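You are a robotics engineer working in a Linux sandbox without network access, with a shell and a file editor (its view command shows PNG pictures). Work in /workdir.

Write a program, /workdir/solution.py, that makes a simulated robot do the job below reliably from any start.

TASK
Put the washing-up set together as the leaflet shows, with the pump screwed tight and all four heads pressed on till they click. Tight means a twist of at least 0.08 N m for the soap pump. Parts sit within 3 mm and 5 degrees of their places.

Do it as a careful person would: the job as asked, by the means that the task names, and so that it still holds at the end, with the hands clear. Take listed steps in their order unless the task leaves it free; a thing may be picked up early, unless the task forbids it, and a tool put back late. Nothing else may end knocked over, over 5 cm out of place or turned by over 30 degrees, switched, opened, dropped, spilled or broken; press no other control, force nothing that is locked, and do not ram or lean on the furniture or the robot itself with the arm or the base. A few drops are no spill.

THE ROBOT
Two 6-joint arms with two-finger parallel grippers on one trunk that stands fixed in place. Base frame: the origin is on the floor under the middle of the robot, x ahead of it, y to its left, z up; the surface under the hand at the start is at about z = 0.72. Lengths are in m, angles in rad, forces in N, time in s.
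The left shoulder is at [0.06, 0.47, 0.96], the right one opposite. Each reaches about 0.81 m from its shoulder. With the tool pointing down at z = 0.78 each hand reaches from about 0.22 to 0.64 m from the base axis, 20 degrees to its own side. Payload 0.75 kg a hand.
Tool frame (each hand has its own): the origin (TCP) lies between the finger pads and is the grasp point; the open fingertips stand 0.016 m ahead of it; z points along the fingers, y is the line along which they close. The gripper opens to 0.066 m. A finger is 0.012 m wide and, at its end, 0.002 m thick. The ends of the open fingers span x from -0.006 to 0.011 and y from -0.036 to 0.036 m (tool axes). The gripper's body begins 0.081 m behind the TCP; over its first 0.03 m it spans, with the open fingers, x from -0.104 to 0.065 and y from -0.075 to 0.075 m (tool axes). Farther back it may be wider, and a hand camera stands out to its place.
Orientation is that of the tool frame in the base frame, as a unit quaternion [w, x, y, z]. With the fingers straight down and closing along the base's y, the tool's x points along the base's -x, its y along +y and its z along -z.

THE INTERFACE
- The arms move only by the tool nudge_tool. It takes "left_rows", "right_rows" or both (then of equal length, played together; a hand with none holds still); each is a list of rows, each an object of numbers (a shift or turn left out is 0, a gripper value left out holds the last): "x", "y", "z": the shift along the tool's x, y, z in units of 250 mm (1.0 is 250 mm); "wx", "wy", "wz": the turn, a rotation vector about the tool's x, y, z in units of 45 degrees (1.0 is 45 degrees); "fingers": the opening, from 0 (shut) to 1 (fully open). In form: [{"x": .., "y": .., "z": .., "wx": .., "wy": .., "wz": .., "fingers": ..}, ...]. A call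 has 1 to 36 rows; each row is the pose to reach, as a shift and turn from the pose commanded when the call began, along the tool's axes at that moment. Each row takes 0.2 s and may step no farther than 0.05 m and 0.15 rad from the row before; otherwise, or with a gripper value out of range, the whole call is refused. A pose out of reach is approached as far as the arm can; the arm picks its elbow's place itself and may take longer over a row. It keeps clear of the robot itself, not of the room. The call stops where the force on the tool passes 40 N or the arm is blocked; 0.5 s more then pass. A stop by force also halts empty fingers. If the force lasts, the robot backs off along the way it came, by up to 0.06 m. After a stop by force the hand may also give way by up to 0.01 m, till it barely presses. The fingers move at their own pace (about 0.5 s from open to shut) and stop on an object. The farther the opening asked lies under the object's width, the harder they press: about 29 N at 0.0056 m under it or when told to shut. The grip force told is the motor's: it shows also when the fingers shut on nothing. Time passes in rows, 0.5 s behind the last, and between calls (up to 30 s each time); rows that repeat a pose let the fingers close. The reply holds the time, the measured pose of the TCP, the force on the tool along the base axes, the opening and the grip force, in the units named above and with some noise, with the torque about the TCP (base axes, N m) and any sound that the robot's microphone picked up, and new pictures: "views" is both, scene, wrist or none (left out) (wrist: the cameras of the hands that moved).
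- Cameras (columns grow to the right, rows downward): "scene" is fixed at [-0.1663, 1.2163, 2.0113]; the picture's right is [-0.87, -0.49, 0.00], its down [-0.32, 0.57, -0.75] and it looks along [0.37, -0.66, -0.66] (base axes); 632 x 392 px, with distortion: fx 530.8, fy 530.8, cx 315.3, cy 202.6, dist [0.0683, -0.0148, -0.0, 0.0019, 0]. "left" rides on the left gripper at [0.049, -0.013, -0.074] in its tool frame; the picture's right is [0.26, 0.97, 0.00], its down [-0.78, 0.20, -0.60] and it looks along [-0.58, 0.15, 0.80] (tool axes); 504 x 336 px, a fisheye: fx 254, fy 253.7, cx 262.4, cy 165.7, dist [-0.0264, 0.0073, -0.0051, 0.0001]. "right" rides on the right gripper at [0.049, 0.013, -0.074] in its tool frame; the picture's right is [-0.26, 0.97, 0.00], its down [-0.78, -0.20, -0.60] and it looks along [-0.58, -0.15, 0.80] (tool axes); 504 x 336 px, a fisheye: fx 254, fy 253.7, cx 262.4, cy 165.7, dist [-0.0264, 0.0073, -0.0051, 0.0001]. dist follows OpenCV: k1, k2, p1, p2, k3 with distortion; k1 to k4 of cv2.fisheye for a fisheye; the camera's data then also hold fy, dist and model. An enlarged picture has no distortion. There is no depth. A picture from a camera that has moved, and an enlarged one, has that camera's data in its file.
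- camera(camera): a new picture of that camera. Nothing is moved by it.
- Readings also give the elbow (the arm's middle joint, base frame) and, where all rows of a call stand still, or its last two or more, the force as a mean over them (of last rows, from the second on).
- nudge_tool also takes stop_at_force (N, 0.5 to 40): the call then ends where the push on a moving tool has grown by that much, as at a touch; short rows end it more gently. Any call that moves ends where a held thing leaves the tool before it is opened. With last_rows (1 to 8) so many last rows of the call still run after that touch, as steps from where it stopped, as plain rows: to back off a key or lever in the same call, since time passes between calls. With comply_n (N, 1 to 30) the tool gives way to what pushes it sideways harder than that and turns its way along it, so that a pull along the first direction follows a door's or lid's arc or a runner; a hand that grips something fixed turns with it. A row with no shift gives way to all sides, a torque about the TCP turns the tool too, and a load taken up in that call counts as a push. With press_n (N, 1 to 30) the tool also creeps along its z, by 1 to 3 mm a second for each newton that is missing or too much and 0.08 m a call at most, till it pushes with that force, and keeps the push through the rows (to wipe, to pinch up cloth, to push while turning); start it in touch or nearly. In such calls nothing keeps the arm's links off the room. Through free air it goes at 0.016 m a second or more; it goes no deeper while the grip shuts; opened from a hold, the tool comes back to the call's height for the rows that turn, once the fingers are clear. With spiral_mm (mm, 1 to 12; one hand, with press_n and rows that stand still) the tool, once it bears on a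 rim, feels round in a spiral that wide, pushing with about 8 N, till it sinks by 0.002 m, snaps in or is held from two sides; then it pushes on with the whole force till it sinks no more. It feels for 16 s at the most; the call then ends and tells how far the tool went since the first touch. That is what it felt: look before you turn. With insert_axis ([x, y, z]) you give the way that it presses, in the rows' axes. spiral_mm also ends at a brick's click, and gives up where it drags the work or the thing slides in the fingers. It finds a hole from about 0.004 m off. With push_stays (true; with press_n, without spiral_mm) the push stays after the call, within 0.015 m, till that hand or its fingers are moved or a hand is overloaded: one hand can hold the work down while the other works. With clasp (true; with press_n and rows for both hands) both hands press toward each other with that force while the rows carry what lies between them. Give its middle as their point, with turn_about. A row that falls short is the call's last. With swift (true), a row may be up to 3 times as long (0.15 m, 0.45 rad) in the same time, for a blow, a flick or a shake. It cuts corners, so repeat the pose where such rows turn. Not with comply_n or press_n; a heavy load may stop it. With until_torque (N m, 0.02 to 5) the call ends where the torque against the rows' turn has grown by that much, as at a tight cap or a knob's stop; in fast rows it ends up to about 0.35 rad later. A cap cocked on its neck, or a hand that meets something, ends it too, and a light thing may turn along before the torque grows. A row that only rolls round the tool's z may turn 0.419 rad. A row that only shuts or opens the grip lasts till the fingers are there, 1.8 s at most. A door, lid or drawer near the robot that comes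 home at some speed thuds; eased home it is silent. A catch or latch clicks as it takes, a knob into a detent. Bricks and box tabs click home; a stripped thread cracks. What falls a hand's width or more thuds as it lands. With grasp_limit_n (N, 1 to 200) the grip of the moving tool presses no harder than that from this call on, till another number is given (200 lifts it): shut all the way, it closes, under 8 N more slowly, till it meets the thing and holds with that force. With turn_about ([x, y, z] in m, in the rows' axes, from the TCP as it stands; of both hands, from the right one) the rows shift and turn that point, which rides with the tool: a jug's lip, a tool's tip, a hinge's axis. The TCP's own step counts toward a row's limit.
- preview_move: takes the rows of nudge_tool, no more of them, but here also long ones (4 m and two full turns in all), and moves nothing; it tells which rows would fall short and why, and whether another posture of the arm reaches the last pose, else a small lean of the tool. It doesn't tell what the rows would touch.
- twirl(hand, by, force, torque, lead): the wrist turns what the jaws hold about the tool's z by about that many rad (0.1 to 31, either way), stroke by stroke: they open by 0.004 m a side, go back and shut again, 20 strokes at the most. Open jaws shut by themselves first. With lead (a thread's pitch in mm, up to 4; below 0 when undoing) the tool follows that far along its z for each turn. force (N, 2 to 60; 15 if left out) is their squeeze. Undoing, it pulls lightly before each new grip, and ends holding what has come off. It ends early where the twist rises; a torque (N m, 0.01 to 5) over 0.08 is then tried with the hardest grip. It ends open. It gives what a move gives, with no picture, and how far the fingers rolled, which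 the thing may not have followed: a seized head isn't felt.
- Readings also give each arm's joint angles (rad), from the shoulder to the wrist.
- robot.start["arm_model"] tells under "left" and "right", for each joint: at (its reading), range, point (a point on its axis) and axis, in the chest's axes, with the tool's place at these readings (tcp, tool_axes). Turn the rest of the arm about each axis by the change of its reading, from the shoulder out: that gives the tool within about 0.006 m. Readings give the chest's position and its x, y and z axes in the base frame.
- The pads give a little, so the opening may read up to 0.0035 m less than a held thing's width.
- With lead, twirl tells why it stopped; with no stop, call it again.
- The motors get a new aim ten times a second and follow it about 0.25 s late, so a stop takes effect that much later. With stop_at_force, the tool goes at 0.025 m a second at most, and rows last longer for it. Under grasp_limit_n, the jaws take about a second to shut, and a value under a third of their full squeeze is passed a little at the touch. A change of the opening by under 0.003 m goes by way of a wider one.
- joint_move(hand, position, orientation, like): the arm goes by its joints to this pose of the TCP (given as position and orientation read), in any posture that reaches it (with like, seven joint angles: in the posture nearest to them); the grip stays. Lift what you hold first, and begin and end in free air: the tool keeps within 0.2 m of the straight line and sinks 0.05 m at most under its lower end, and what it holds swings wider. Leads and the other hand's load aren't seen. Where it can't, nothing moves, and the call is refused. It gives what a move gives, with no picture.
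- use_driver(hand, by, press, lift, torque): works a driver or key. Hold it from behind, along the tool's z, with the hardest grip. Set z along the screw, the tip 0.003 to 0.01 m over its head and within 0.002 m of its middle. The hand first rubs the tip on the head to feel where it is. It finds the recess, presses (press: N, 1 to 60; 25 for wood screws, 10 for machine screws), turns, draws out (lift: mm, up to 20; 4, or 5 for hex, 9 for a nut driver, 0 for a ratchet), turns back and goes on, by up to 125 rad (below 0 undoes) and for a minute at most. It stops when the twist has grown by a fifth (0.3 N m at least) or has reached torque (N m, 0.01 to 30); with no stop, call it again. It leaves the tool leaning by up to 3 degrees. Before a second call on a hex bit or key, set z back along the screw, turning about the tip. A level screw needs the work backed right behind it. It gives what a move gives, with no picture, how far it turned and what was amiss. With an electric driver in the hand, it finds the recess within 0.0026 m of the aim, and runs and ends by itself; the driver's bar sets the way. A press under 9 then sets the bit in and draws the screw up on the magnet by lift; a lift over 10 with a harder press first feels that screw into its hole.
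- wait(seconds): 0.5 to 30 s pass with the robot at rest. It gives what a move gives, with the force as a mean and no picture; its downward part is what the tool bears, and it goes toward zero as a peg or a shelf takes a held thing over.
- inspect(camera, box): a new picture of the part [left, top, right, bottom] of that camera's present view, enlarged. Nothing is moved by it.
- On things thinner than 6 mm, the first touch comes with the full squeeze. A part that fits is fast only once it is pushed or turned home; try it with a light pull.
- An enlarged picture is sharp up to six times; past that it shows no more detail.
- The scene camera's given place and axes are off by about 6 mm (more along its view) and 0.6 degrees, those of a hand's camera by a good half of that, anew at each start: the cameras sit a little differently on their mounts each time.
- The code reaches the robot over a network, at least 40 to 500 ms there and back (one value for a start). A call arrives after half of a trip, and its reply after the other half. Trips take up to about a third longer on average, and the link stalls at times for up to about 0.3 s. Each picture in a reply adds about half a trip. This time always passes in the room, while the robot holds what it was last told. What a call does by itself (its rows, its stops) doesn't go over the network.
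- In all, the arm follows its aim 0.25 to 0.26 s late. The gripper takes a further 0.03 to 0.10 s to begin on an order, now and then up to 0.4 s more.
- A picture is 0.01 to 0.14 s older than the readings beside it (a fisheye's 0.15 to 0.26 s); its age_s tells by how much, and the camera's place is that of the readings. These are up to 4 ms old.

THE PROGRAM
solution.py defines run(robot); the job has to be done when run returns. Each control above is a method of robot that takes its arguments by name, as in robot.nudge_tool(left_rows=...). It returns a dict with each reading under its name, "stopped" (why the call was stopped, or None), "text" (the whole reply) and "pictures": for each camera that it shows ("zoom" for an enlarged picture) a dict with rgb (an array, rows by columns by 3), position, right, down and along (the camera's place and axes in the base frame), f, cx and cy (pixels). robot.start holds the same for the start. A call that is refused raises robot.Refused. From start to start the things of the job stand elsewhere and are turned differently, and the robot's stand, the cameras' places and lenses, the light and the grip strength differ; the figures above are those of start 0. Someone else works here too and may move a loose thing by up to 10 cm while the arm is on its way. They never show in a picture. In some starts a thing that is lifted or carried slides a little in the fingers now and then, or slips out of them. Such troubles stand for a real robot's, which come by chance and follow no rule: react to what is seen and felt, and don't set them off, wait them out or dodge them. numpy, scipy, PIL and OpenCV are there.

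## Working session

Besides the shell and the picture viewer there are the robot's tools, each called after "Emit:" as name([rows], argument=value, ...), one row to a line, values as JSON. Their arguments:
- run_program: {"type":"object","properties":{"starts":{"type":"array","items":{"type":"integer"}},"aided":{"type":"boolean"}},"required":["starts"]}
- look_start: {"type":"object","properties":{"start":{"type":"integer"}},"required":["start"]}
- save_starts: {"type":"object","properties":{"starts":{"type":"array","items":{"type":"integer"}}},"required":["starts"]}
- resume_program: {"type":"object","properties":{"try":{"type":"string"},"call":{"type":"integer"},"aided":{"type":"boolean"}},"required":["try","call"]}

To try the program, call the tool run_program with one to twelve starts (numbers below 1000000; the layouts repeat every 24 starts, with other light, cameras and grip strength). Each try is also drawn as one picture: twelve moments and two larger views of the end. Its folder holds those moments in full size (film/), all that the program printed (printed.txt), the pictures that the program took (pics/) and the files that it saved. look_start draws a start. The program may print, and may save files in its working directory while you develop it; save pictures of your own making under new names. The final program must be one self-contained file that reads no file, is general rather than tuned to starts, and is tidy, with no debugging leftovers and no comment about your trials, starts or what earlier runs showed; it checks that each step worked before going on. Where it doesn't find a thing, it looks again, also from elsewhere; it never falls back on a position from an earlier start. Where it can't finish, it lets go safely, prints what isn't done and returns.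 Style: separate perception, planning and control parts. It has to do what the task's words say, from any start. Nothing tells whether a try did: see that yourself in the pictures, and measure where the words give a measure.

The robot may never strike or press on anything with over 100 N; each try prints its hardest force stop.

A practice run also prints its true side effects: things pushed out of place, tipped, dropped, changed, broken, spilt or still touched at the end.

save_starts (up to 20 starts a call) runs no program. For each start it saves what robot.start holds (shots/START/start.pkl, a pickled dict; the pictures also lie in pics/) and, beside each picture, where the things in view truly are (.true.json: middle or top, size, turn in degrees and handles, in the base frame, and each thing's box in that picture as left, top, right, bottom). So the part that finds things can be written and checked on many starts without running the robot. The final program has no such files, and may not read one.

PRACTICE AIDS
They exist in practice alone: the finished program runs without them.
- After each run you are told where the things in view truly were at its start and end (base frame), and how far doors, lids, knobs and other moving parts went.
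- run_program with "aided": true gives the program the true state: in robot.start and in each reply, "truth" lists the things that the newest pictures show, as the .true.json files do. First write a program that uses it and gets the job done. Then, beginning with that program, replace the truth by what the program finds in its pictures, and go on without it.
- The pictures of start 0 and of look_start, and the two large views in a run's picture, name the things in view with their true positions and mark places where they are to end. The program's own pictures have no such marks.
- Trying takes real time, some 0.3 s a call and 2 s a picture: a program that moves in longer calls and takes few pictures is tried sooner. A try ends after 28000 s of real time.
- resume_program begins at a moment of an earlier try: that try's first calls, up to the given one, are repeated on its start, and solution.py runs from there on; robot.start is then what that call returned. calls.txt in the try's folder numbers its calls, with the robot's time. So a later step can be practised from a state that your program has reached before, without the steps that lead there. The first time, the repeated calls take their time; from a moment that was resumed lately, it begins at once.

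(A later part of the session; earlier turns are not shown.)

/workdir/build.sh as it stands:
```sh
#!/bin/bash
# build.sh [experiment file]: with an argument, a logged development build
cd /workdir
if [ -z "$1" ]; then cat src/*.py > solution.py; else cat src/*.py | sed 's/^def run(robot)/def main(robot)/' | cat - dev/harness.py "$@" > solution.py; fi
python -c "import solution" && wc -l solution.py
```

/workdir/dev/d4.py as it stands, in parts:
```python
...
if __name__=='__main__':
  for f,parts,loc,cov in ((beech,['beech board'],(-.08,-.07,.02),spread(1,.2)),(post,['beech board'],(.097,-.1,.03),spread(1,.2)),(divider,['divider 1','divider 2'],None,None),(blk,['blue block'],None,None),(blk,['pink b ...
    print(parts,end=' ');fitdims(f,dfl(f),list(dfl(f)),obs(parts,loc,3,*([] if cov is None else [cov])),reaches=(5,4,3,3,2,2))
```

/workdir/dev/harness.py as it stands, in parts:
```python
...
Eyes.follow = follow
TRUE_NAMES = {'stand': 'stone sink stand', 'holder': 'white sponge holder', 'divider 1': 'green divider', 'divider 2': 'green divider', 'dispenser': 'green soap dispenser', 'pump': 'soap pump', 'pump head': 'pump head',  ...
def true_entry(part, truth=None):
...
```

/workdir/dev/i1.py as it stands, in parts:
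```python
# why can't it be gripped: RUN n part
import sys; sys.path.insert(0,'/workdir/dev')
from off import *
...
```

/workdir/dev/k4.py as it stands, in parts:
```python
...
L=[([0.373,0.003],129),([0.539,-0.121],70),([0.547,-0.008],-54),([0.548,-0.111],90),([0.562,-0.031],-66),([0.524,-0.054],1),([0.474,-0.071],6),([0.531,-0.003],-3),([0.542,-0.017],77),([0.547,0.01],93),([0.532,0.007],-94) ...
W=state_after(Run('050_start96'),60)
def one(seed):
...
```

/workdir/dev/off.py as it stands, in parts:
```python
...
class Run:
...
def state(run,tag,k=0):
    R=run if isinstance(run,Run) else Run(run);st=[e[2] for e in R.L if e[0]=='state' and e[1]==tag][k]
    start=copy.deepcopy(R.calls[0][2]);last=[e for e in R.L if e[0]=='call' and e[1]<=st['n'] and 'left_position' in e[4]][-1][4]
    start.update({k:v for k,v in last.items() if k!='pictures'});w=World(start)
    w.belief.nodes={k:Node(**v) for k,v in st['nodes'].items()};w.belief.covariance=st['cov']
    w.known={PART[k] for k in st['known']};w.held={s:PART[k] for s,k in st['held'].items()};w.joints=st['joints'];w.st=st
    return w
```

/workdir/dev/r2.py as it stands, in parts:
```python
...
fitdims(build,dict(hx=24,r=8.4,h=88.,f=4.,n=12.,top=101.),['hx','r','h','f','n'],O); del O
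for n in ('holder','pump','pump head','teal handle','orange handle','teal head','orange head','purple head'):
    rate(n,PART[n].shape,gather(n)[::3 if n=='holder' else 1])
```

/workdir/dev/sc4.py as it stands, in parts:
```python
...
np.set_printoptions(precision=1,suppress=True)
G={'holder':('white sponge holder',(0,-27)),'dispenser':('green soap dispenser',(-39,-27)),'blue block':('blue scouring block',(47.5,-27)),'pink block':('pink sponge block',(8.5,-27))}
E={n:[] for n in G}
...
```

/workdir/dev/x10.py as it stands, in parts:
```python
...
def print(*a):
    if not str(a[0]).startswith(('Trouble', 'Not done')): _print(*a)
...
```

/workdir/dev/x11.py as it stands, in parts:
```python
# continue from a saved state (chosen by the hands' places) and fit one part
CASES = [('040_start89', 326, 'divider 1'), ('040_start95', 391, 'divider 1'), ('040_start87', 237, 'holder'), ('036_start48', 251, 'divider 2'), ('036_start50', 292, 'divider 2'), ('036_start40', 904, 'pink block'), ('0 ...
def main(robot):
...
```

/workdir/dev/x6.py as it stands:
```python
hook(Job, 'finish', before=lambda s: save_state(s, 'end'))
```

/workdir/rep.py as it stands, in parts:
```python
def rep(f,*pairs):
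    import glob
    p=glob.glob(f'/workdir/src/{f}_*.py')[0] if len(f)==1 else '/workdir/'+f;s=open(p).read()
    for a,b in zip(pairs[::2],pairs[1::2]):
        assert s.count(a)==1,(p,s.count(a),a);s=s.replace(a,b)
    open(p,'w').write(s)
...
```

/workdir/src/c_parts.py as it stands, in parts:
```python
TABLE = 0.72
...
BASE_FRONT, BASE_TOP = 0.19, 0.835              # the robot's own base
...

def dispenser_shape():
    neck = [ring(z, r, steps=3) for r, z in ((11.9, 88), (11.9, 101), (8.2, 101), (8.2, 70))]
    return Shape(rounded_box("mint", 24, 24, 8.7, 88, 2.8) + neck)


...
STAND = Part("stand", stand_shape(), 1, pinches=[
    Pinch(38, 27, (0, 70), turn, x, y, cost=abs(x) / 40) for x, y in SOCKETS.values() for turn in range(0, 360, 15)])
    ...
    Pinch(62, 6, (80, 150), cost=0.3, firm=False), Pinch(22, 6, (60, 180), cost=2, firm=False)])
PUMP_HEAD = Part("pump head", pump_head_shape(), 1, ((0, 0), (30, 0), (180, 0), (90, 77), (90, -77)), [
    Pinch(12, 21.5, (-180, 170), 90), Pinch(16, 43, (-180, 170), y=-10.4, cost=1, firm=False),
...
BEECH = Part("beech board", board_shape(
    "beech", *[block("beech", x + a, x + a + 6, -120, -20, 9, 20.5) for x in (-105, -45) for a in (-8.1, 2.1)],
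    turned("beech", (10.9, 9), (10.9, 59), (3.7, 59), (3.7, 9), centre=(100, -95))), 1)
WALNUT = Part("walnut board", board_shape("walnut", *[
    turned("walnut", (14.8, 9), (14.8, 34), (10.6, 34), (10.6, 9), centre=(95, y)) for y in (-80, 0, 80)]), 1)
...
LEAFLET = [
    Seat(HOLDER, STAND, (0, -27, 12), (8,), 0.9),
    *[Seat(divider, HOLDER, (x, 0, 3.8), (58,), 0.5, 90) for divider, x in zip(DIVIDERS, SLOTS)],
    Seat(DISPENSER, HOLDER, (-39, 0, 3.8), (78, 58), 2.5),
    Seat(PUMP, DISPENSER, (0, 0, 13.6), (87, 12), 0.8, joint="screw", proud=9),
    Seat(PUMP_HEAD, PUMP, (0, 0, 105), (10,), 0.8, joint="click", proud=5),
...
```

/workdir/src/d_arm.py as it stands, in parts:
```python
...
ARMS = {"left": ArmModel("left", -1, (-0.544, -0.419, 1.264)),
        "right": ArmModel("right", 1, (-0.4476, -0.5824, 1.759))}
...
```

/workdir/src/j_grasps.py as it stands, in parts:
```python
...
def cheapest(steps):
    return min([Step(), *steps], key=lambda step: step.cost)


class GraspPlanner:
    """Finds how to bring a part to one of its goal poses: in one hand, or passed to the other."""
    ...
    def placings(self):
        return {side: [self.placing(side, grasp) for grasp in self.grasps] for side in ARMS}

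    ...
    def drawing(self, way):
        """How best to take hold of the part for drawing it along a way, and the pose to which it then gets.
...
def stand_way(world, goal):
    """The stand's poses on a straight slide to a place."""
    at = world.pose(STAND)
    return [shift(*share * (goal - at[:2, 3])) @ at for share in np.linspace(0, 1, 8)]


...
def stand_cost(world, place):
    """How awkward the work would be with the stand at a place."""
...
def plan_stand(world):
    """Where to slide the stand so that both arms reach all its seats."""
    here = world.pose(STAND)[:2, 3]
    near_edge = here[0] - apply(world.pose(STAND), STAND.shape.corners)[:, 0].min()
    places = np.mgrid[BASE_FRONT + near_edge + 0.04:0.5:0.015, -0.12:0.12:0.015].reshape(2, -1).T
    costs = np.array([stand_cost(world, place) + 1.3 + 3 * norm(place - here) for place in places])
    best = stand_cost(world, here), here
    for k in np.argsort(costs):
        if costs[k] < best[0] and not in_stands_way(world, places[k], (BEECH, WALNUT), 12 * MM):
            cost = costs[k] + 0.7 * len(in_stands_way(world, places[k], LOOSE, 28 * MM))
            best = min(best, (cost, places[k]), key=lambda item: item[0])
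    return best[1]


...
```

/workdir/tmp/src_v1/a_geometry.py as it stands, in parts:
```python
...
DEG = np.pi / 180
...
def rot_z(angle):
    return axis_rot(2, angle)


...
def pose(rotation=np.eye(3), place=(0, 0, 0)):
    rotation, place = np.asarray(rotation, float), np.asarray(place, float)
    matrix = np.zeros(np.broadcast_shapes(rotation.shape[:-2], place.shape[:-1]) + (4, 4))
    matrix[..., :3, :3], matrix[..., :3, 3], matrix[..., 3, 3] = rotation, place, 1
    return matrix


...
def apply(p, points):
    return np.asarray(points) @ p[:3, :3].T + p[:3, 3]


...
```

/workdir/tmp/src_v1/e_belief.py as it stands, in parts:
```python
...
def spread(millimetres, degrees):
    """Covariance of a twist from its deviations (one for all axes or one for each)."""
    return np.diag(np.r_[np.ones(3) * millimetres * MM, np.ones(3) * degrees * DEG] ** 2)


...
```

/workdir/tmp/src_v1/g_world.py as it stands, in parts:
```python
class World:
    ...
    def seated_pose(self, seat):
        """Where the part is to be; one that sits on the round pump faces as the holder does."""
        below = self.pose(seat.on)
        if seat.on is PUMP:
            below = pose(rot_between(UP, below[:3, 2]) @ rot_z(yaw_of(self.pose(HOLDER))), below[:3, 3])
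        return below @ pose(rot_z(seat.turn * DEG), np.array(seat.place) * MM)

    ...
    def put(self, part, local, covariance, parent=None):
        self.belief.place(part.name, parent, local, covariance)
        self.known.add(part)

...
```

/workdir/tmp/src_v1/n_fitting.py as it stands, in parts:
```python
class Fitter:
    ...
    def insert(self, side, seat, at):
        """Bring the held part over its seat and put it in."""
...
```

```bash
cd /workdir && grep -n "^BASE_FRONT\|^BASE_TOP\|^TABLE" src/*.py | cut -c1-160; cat > dev/k10.py <<'E'
import sys; sys.path.insert(0,'/workdir/dev')
from i1 import *
from multiprocessing import Pool
W=state(Run('050_start96'),'end')
def one(a):
    yaw,gap,y=a; w=copy.copy(W); w.belief=copy.deepcopy(W.belief)
    at=pose(rot_z(yaw*DEG),(0,y,TABLE)); at[0,3]=BASE_FRONT+gap-apply(at,STAND.shape.corners)[:,0].min(); w.put(STAND,at,spread(1,1)); w.known={STAND,BEECH,WALNUT}
    goal=plan_stand(w); s=GraspPlanner(w,STAND,at,0,exact=False).drawing(stand_way(w,at[:2,3]+[.04,0])); out=[]
    for seat in LEAFLET:
        if seat.part.name in ('holder','divider 2','dispenser','pump head','blue block','teal handle','purple handle','orange head'):
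            p=GraspPlanner(w,seat.part,w.seated_pose(seat),seat.hover); out.append('/'.join(f"{cheapest(p.placings[sd]).cost:.1f}" for sd in ARMS))
        w.known.add(seat.part)
    return f"{a} x {at[0,3]:.3f} goal {goal} push {s.cost:.1f} | "+' '.join(out)
with Pool(2) as P: print('\n'.join(P.map(one,[(yaw,0.0,y) for yaw,y in ((0,.05),(60,0),(95,0),(130,.05),(-75,0),(-95,-.05))])))
E
python dev/k10.py
```

```text
src/c_parts.py:3:TABLE = 0.72
src/c_parts.py:8:TABLE_BACK, TABLE_HALF_WIDTH = 0.33, 0.6        # from midway between the boards, as is the leaflet
src/c_parts.py:10:BASE_FRONT, BASE_TOP = 0.19, 0.835              # the robot's own base
(0, 0.0, 0.05) x 0.290 goal [0.29 0.05] push 0.0 | 0.1/0.1 0.1/0.1 0.2/0.2 0.3/0.3 0.2/0.5 0.1/0.2 0.0/0.4 0.0/0.6
(60, 0.0, 0) x 0.295 goal [0.3 0. ] push 0.1 | 0.1/0.0 0.1/0.2 0.3/0.1 0.4/0.4 0.2/0.4 0.1/0.1 0.0/0.2 0.0/0.0
(95, 0.0, 0) x 0.267 goal [0.27 0.  ] push 0.2 | 0.0/0.0 0.1/0.2 0.2/0.1 0.5/0.3 0.1/0.4 0.1/0.1 0.1/0.2 0.0/0.0
(130, 0.0, 0.05) x 0.302 goal [0.3  0.05] push 0.1 | 0.0/0.6 0.2/0.2 0.1/0.6 0.4/0.4 0.1/inf 0.1/0.0 0.1/0.1 0.0/0.0
(-75, 0.0, 0) x 0.280 goal [0.28 0.  ] push 0.0 | 0.8/0.7 0.2/0.1 0.2/0.3 0.3/0.3 0.6/0.2 0.0/0.2 0.2/0.0 0.0/0.1
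(-95, 0.0, -0.05) x 0.267 goal [ 0.27 -0.05] push 0.0 | inf/inf 0.4/0.1 0.3/0.3 0.3/0.3 1.7/1.4 0.0/0.1 0.4/0.0 0.2/0.0
```

```bash
cd /workdir && python - <<'E'
from rep import *
rep('j', """    best = stand_cost(world, here), here
""", """    cramped = (max(places[0, 0] - here[0], 0) / 0.016) ** 2
    best = stand_cost(world, here) + cramped, here
""")
E
sed -i 's/if seat.part.name in (/if 0 and seat.part.name in (/' dev/k10.py; python dev/k10.py; cat src/l_scout.py src/n_fitting.py
```

```text
(0, 0.0, 0.05) x 0.290 goal [0.33 0.02] push 0.0 | 
(60, 0.0, 0) x 0.295 goal [0.34 0.02] push 0.1 | 
(95, 0.0, 0) x 0.267 goal [0.31 0.03] push 0.2 | 
(130, 0.0, 0.05) x 0.302 goal [0.34 0.04] push 0.1 | 
(-75, 0.0, 0) x 0.280 goal [0.32 0.  ] push 0.0 | 
(-95, 0.0, -0.05) x 0.267 goal [0.31 0.  ] push 0.0 | 


# ======================================================================================
# Control: looking, grasping and fitting
# ======================================================================================

class Scout:
    """Moves the cameras about, to find things and to measure where they are."""

    CALIBRATION_VIEWS = ((0, 15, 0, 0.3), (40, 45, 0, 0.26), (0, 20, 75, 0.24),       # heading, pitch, roll, distance
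                         (0, 55, 0, 0.25), (0, 20, -75, 0.24), (-40, 45, 0, 0.26))

    def __init__(self, world, eyes, motion):
        self.world, self.eyes, self.motion = world, eyes, motion

    def take_stock(self):
        """Find the stand, learn the arms' errors from it, and then find all the rest."""
        world, views = self.world, self.survey()
        at, score = max((Finder(world, [view for view in views if view.side == side]).find(STAND, most_views=1)
                         for side in ARMS), key=lambda found: found[1])
        if score < Finder.LIKELY:
            raise Trouble("the stand was not found")
        world.put(STAND, pose(rot_z(yaw_of(at)), (*at[:2, 3], TABLE)), spread((25, 25, 0.1), (0.02, 0.02, 5)))
        self.motion.park(*ARMS)
        for side in ARMS:
            self._calibrate(side)
        for view in views:
            self.eyes.revise(view)
        finder, doubtful = Finder(world, views), []
        for board in (WALNUT, BEECH):
            world.put(board, finder.find_board(board)[0], spread(3, 1))
        for part in LOOSE:
            at, score = finder.find(part)
            if score > Finder.POSSIBLE:
                world.put(part, at, spread(4, 4))
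            if score < Finder.LIKELY:
                doubtful.append(part)
        return doubtful

    def survey(self):
        views = []
        for goals in zip(survey_poses(self.world, "left"), survey_poses(self.world, "right")[::-1]):
            self.motion.travel(dict(zip(ARMS, goals)), FULL_OPENING)
            views += [self.eyes.shoot(side, Eyes.WIDE) for side in ARMS]
        return views

    def _calibrate(self, side):
        world, seen = self.world, 0
        for k, (heading, pitch, roll, distance) in enumerate(self.CALIBRATION_VIEWS):
            points = apply(world.pose(STAND), STAND.spots[0][::20])
            wanted = sight_line(heading_from(side, points.mean(axis=0)) + heading * DEG, pitch * DEG)
            tool = plan_view(world, Relief(world, lowest=CRUISING - 25 * MM), side, points, [], distance,
                             lambda sights, rolls: -3 * angle_between(sights, wanted) - np.abs(rolls - roll * DEG))
            if self._go(side, tool):
                if k < 2:
                    self.eyes.look_at_fingers(side)
                seen += self.eyes.look(side, STAND)[0]
        self.motion.park(side)
        if seen < 3:
            raise Trouble(f"the {side} camera does not make out the stand")

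    def circle(self, side, points, distance, pitch, ignoring, other_tools=()):
        """Move a camera to see the points from one direction after another."""
        world, other, target, earlier = self.world, OTHER[side], points.mean(axis=0), []
        outward = heading_from(side, target)
        first = np.sign(wrap(outward - heading_from(side, world.tool(side)[:3, 3]))) or 1
        blockers = world.shapes(ignoring) + ARMS[other].hand_shapes(world.tool(other), world.openings[other])
        for turn in (50, -50, 0, 90):
            wanted = sight_line(outward + first * turn * DEG, pitch)

            def liking(sights, rolls):
                apart = sum(np.minimum(angle_between(sights, sight), 1.1) for sight in earlier)
                return apart - 0.8 * angle_between(sights, wanted) - 0.1 * np.abs(rolls)

            tool = plan_view(world, Relief(world), side, points, blockers, distance, liking, other_tools)
            if self._go(side, tool):
                earlier.append(target - world.belief.pose(ARMS[side].camera)[:3, 3])
                yield

    def _go(self, side, tool):
        """Bring a camera to a viewpoint, if there is one and a way to it."""
        if tool is None:
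            return False
        try:
            self.motion.travel({side: tool}, FULL_OPENING)
        except NoWay:
            return False
        return True

    def free_side(self, place):
        """The empty hand that is nearest to a place; an idle other hand gets out of its way."""
        side = min(set(ARMS) - set(self.world.held), key=lambda s: norm((place - ARMS[s].shoulder)[:2]))
        if not self.world.held:
            self.motion.park(OTHER[side])
        return side

    def locate(self, part):
        """Measure from close by how a part lies; search for it if it is not where it was."""
        world = self.world
        last = world.pose(part) if part.name in world.belief.nodes else None
        if part in world.known and self._measure(part, [Finder]):
            return
        finders = [Finder, TumbleFinder] if part in LOOSE else [Finder]
        for near in [None] if last is None else [apply(last, part.mark), None]:
            world.known.discard(part)
            for at in self._candidates(part, finders, self._views_about(part, near), near):
                world.put(part, at, spread(4, 4))
                if self._measure(part, finders):
                    return
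                world.known.discard(part)
        if last is not None:
            world.put(part, last, spread(4, 4))
        world.known.discard(part)
        raise Trouble(f"the {part.name} was not found")

    def _candidates(self, part, finders, views, near):
        """Poses that are worth a closer look, the likely ones first."""
        doubtful = []
        for finder in finders:
            at, score = finder(self.world, views).find(part, near, 0.2)
            if score > Finder.LIKELY:
                yield at
            elif score > Finder.FAINT:
                doubtful.append((at, score))
        yield from (at for at, _ in sorted(doubtful, key=lambda found: -found[1]))

    def _find(self, part, finders, views, near, reach):
        best = None, 0.0
        for finder in finders:
            if best[1] < Finder.LIKELY:
                best = max(best, finder(self.world, views).find(part, near, reach), key=lambda found: found[1])
        return best

    def _measure(self, part, finders):
        world, eyes = self.world, self.eyes
        points, side = apply(world.pose(part), part.spots[0][::16]), self.free_side(world.middle(part))
        stops = self.circle(side, points, 0.14 + 1.3 * part.shape.radius, 35 * DEG, [part])
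        views = [eyes.shoot(side, eyes.box_around(side, points, 30 * MM)) for _ in itertools.islice(stops, 2)]
        at, score = self._find(part, finders, views, apply(world.pose(part), part.mark), 40 * MM)
        if score < Finder.POSSIBLE:
            return False
        if part is STAND:
            world.put(STAND, pose(rot_z(yaw_of(at)), (*at[:2, 3], TABLE)), spread((4, 4, 0.1), (0.02, 0.02, 2)))
        else:
            world.put(part, inverse(views[-1].pose) @ at, spread(1.5, 2), "picture")
            world.belief.attach(part.name, None)
        return eyes.track(views[-1], part) + score > part.clarity + 0.45

    def _views_about(self, part, near):
        """Wide views of the surroundings of a place, or of the whole table if there is none."""
        if near is not None:
            side, points = self.free_side(near), circle_about((*near[:2], TABLE + 20 * MM), 0.08)
            return [self.eyes.shoot(side, Eyes.WIDE) for _ in self.circle(side, points, 0.33, 25 * DEG, [part])]
        if self.world.held:
            return []
        self.motion.park(*ARMS)
        return self.survey()

    def joint_of(self, seat):
        """Points on a part and on what it goes on, about where the two meet."""
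        world = self.world
        mouth = apply(world.seated_pose(seat), UP * seat.ledges[0] * MM)
        points = np.vstack([apply(world.pose(part), part.spots[0][::8]) for part in (seat.on, seat.part)])
        return points[norm(points - mouth, axis=1) < 90 * MM]

    def watch(self, side, seat, other_tools=()):
        """Measure a part against what it goes on, from two directions; tells how often each was seen."""
        points, seen = self.joint_of(seat), np.zeros(2, int)
        for _ in self.circle(side, points, 0.22, 55 * DEG, [seat.on, seat.part], other_tools):
            seen += self.eyes.look(side, seat.on, seat.part, focus=points)
            if seen.min() == 2:
                break
        return seen

    def check(self, seat):
        """Have a free hand look at a part in its seat; tells how often it was seen."""
        self.world.belief.loosen(seat.part.name, 0.2 * self.world.jump(seat.part))
        return self.watch(self.free_side(self.world.middle(seat.part)), seat)[1]


class Fitter:
    """Lowers held parts into their seats, feeling by the arm's lag whether they catch."""

    FEELING = ((0, 0), (0, 0), (1, 0), (-1, 0), (0, 1), (0, -1))

    def __init__(self, world, eyes, motion, scout, hands):
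        self.world, self.eyes, self.motion, self.scout, self.hands = world, eyes, motion, scout, hands

    def track(self, side, goal, end=0.0):
        """The way on which the held part comes down to a pose, led by the point of its axis at this height."""
        part, hold = self.world.held[side], self.hands.grasp_of(side).hold
        home = part.nearest_like(goal, self.world.pose(part)) @ hold
        return Track(side, home, goal[:3, 2], apply(inverse(hold), UP * end))

    def set_down(self, side, at):
        """Put the held part on the table; by touch alone if it is not clear how it sits in the fingers."""
        part = self.world.held[side]
        self.motion.park(OTHER[side])
        height = 30 * MM if self.eyes.look(side, part)[0] else 80 * MM
        self.motion.travel({side: shift(z=height) @ at @ self.hands.grasp_of(side).hold})
        step = 10 * MM if self.eyes.look(side, part)[0] else 4 * MM
        track = replace(self.track(side, at), axis=UP)
        if self.motion.advance(track, 5 * MM, step):
            self.motion.advance(track, -40 * MM, 3 * MM)
        self.hands.let_go(side)

    def insert(self, side, seat, at):
        """Bring the held part over its seat and put it in."""
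        self.motion.park(OTHER[side])
        self.motion.travel({side: shift(z=seat.hover) @ at @ self.hands.grasp_of(side).hold})
        self._sight(side, seat)
        clicks = self.motion.clicks
        for ledge in seat.ledges:
            self._pass_ledge(side, seat, ledge)
        if seat.joint == "click":
            self._press(side, seat, clicks)
        elif seat.joint == "loose":
            self._bed(side, seat)
        self._release(side, seat)

    def adjust(self, side, seat):
        """Centre a part that has been gripped in its seat."""
        self.motion.line(side, self.track(side, self.world.seated_pose(seat)).at(3 * MM))
        self.motion.learn(side)
        self._sight(side, seat)
        self._bed(side, seat)
        self._release(side, seat)

    def _sight(self, side, seat):
        """Let the other hand's camera measure the held part against its seat, and stay there to watch."""
        world = self.world
        self.hands.check_hold(side)
        for part in (seat.on, seat.part):
            world.belief.loosen(part.name, 0.1 * world.jump(part))
        home = self.track(side, world.seated_pose(seat)).home
        seen = self.scout.watch(OTHER[side], seat, [home, home @ shift(z=-self.hands.grasps[side].back)])
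        if seen.min() < 1:
            raise Trouble(f"the {(seat.on, seat.part)[seen.argmin()].name} is not seen where it should be")

    def _look_again(self, side, seat):
        self.hands.check_hold(side)
        self.eyes.look(OTHER[side], seat.on, seat.part, focus=self.scout.joint_of(seat))

    def _pass_ledge(self, side, seat, ledge):
        world, motion, through = self.world, self.motion, max(ledge - 4, seat.proud + 0.3) * MM
        entered = (ledge - 1.5) * MM if seat.joint == "click" else through + 1.5 * MM
        for offset in self.FEELING:
            goal = world.seated_pose(seat) @ shift(*np.multiply(offset, seat.play * MM))
            track = self.track(side, goal, (seat.ledges[0] - ledge) * MM)
            motion.advance(track, (ledge + 5) * MM, 12 * MM)
            motion.centre(track, (ledge + 3) * MM, (0.6 + 0.3 * seat.play) * MM)
            passed = motion.advance(track, through, 3 * MM) or motion.height(track) < entered
            if passed or self._wedged(side, seat, track):
                return
        raise Trouble(f"the {seat.part.name} does not go in")

    def _wedged(self, side, seat, track):
        """Lift a part that has caught. If what it goes on comes along, the part has entered it and goes back down."""
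        world, motion = self.world, self.motion
        height, below = motion.height(track), replace(world.belief.nodes[seat.on.name])
        motion.relax(side)
        motion.rise(side, 10 * MM)
        self._look_again(side, seat)
        if (world.belief.nodes[seat.on.name].local - below.local)[2, 3] < 5 * MM:
            return False
        motion.advance(track, height, 4 * MM)
        world.put(seat.on, below.local, spread(0.7, 0.7), below.parent)
        return True

    def _bed(self, side, seat):
        """Lower a loose part that has entered its seat the rest of the way, and centre it there."""
        world, motion = self.world, self.motion
        motion.advance(self.track(side, world.seated_pose(seat)), 8 * MM, 12 * MM)
        self._look_again(side, seat)
        track = self.track(side, world.seated_pose(seat))
        if seat.roomy:
            motion.advance(track, 4 * MM, 4 * MM)
            motion.centre(track, 2.5 * MM, 0.7 * MM, 14)
        else:
            motion.centre(track, 5 * MM, 1 * MM, 4 * (seat.play > 1))
            motion.advance(track, 0.3 * MM, 3 * MM)
        if motion.height(track) > (7 if seat.roomy else 3.5) * MM:
            raise Trouble(f"the {seat.part.name} does not go all the way down")

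    def _press(self, side, seat, clicks):
        """Push harder and harder till a click is heard, and then once more."""
        world, motion, arm, servo = self.world, self.motion, ARMS[side], self.motion.servos[side]
        track = self.track(side, world.seated_pose(seat))
        motion.advance(track, 0, 3 * MM)
        for force in (4, 9, 14, 19, 24):
            clicked = motion.clicks > clicks
            servo.push = arm.jacobian(world.joints[side], track.point).T @ (-force * track.axis) / arm.STIFFNESS
            motion.play({side: [servo.wanted] * 2})
            if clicked:
                break
        motion.relax(side)
        if motion.clicks == clicks:
            raise Trouble(f"the {seat.part.name} does not click")

    def _release(self, side, seat):
        self.world.settle(seat, seat.proud * MM if seat.joint == "screw" else 0.0)
        self.hands.let_go(side)


class Screwer:
    """Screws the pump on by its collar, from straight above, in strokes of the wrist."""

    GRASP = Grasp(shift(z=COLLAR_EDGE + 21.5 * MM) @ pose(rot_y(np.pi)), 31 * MM, 50 * MM, 0, True)
    LEAD = 3 * MM / (2 * np.pi)
    FIRST_ROLL, STROKE = -2.6, 5.3
    SNUG, TIGHT = 0.08, 0.19            # N m beyond the wrist's own friction
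    SQUEEZES = (20, 20, 20, 22, 25, 29, 29, 29)

    def __init__(self, world, eyes, motion, hands):
        self.world, self.eyes, self.motion, self.hands = world, eyes, motion, hands

    def plan(self):
        return GraspPlanner(self.world, PUMP, self.world.pose(PUMP), 0, grasps=lambda _: [self.GRASP]).picking(0, False)

    def screw(self, seat, step):
        world, side = self.world, step.side
        self.hands.reach_as_planned(PUMP, step)
        for squeeze in self.SQUEEZES:
            self._wind_back(side)
            turned, tight = self._stroke(side, squeeze)
            self.motion.relax(side)
            self.motion.grip(side, self.GRASP.opening)
            height = (world.pose(PUMP) - world.seated_pose(seat))[2, 3] - self.LEAD * turned
            world.belief.loosen(DISPENSER.name, spread((1.5, 1.5, 0), (0, 0, 6)))
            world.settle(seat, max(height, 0))
            if tight:
                return self.hands.let_go(side)
        raise Trouble("the pump does not get tight")

    def _joints(self, side, height, roll):
        """The joints with the tool so much higher, and the wrist at this angle."""
        joints = self.world.joints_for(side, shift(z=height) @ self.world.tool(side))
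        return np.r_[joints[:5], roll * ARMS[side].sign]

    def _wind_back(self, side):
        world, motion = self.world, self.motion
        motion.rise(side, 10 * MM)
        motion.swing(side, self._joints(side, 0, self.FIRST_ROLL - 0.12))
        motion.learn(side)
        if not all(self.eyes.look(side, DISPENSER, PUMP)):
            raise Trouble("the pump is not on the dispenser")
        tool = world.tool(side)
        home = pose(rot_between(tool[:3, 2], -UP) @ tool[:3, :3], (world.pose(PUMP) @ self.GRASP.hold)[:3, 3])
        track = Track(side, home, UP, PINCH_POINT * UP)
        motion.centre(track, 4 * MM, 1 * MM, 3)
        motion.advance(track, 0.5 * MM, 5 * MM)
        motion.relax(side)

    def _stroke(self, side, squeeze):
        """Grip and turn as far as the wrist goes, slowly once the pump is snug; tells how far, and if it is tight."""
        motion = self.motion
        first, last = (self._joints(side, -self.LEAD * turn, self.FIRST_ROLL + turn) for turn in (0, self.STROKE))
        motion.swing(side, first)
        idle, start = motion.reply[f"{side}_moment"][2], self.world.tool(side)
        motion.grip(side, 0, 6, grasp_limit_n=squeeze)
        if not self.hands.grips(side):
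            raise Trouble("the fingers did not get hold of the pump")
        turned = twist = drift = 0.0
        while turned < self.STROKE and twist < self.TIGHT and drift < 4.5 * MM:
            turned = min(turned + (0.08 if twist > self.SNUG or turned < 0.2 else 0.32), self.STROKE)
            motion.swing(side, first + (last - first) * turned / self.STROKE)
            twist = motion.reply[f"{side}_moment"][2] - idle
            drift = norm(motion.miss(side, start, PINCH_POINT * UP)[:2])
        return turned, twist >= self.TIGHT
```

```bash
cd /workdir && awk 'length>120' src/*.py; rm -rf tmp/src_v2; cp -r src tmp/src_v2; ./build.sh dev/hooks.py dev/x6.py
```

```text
3179 solution.py
```

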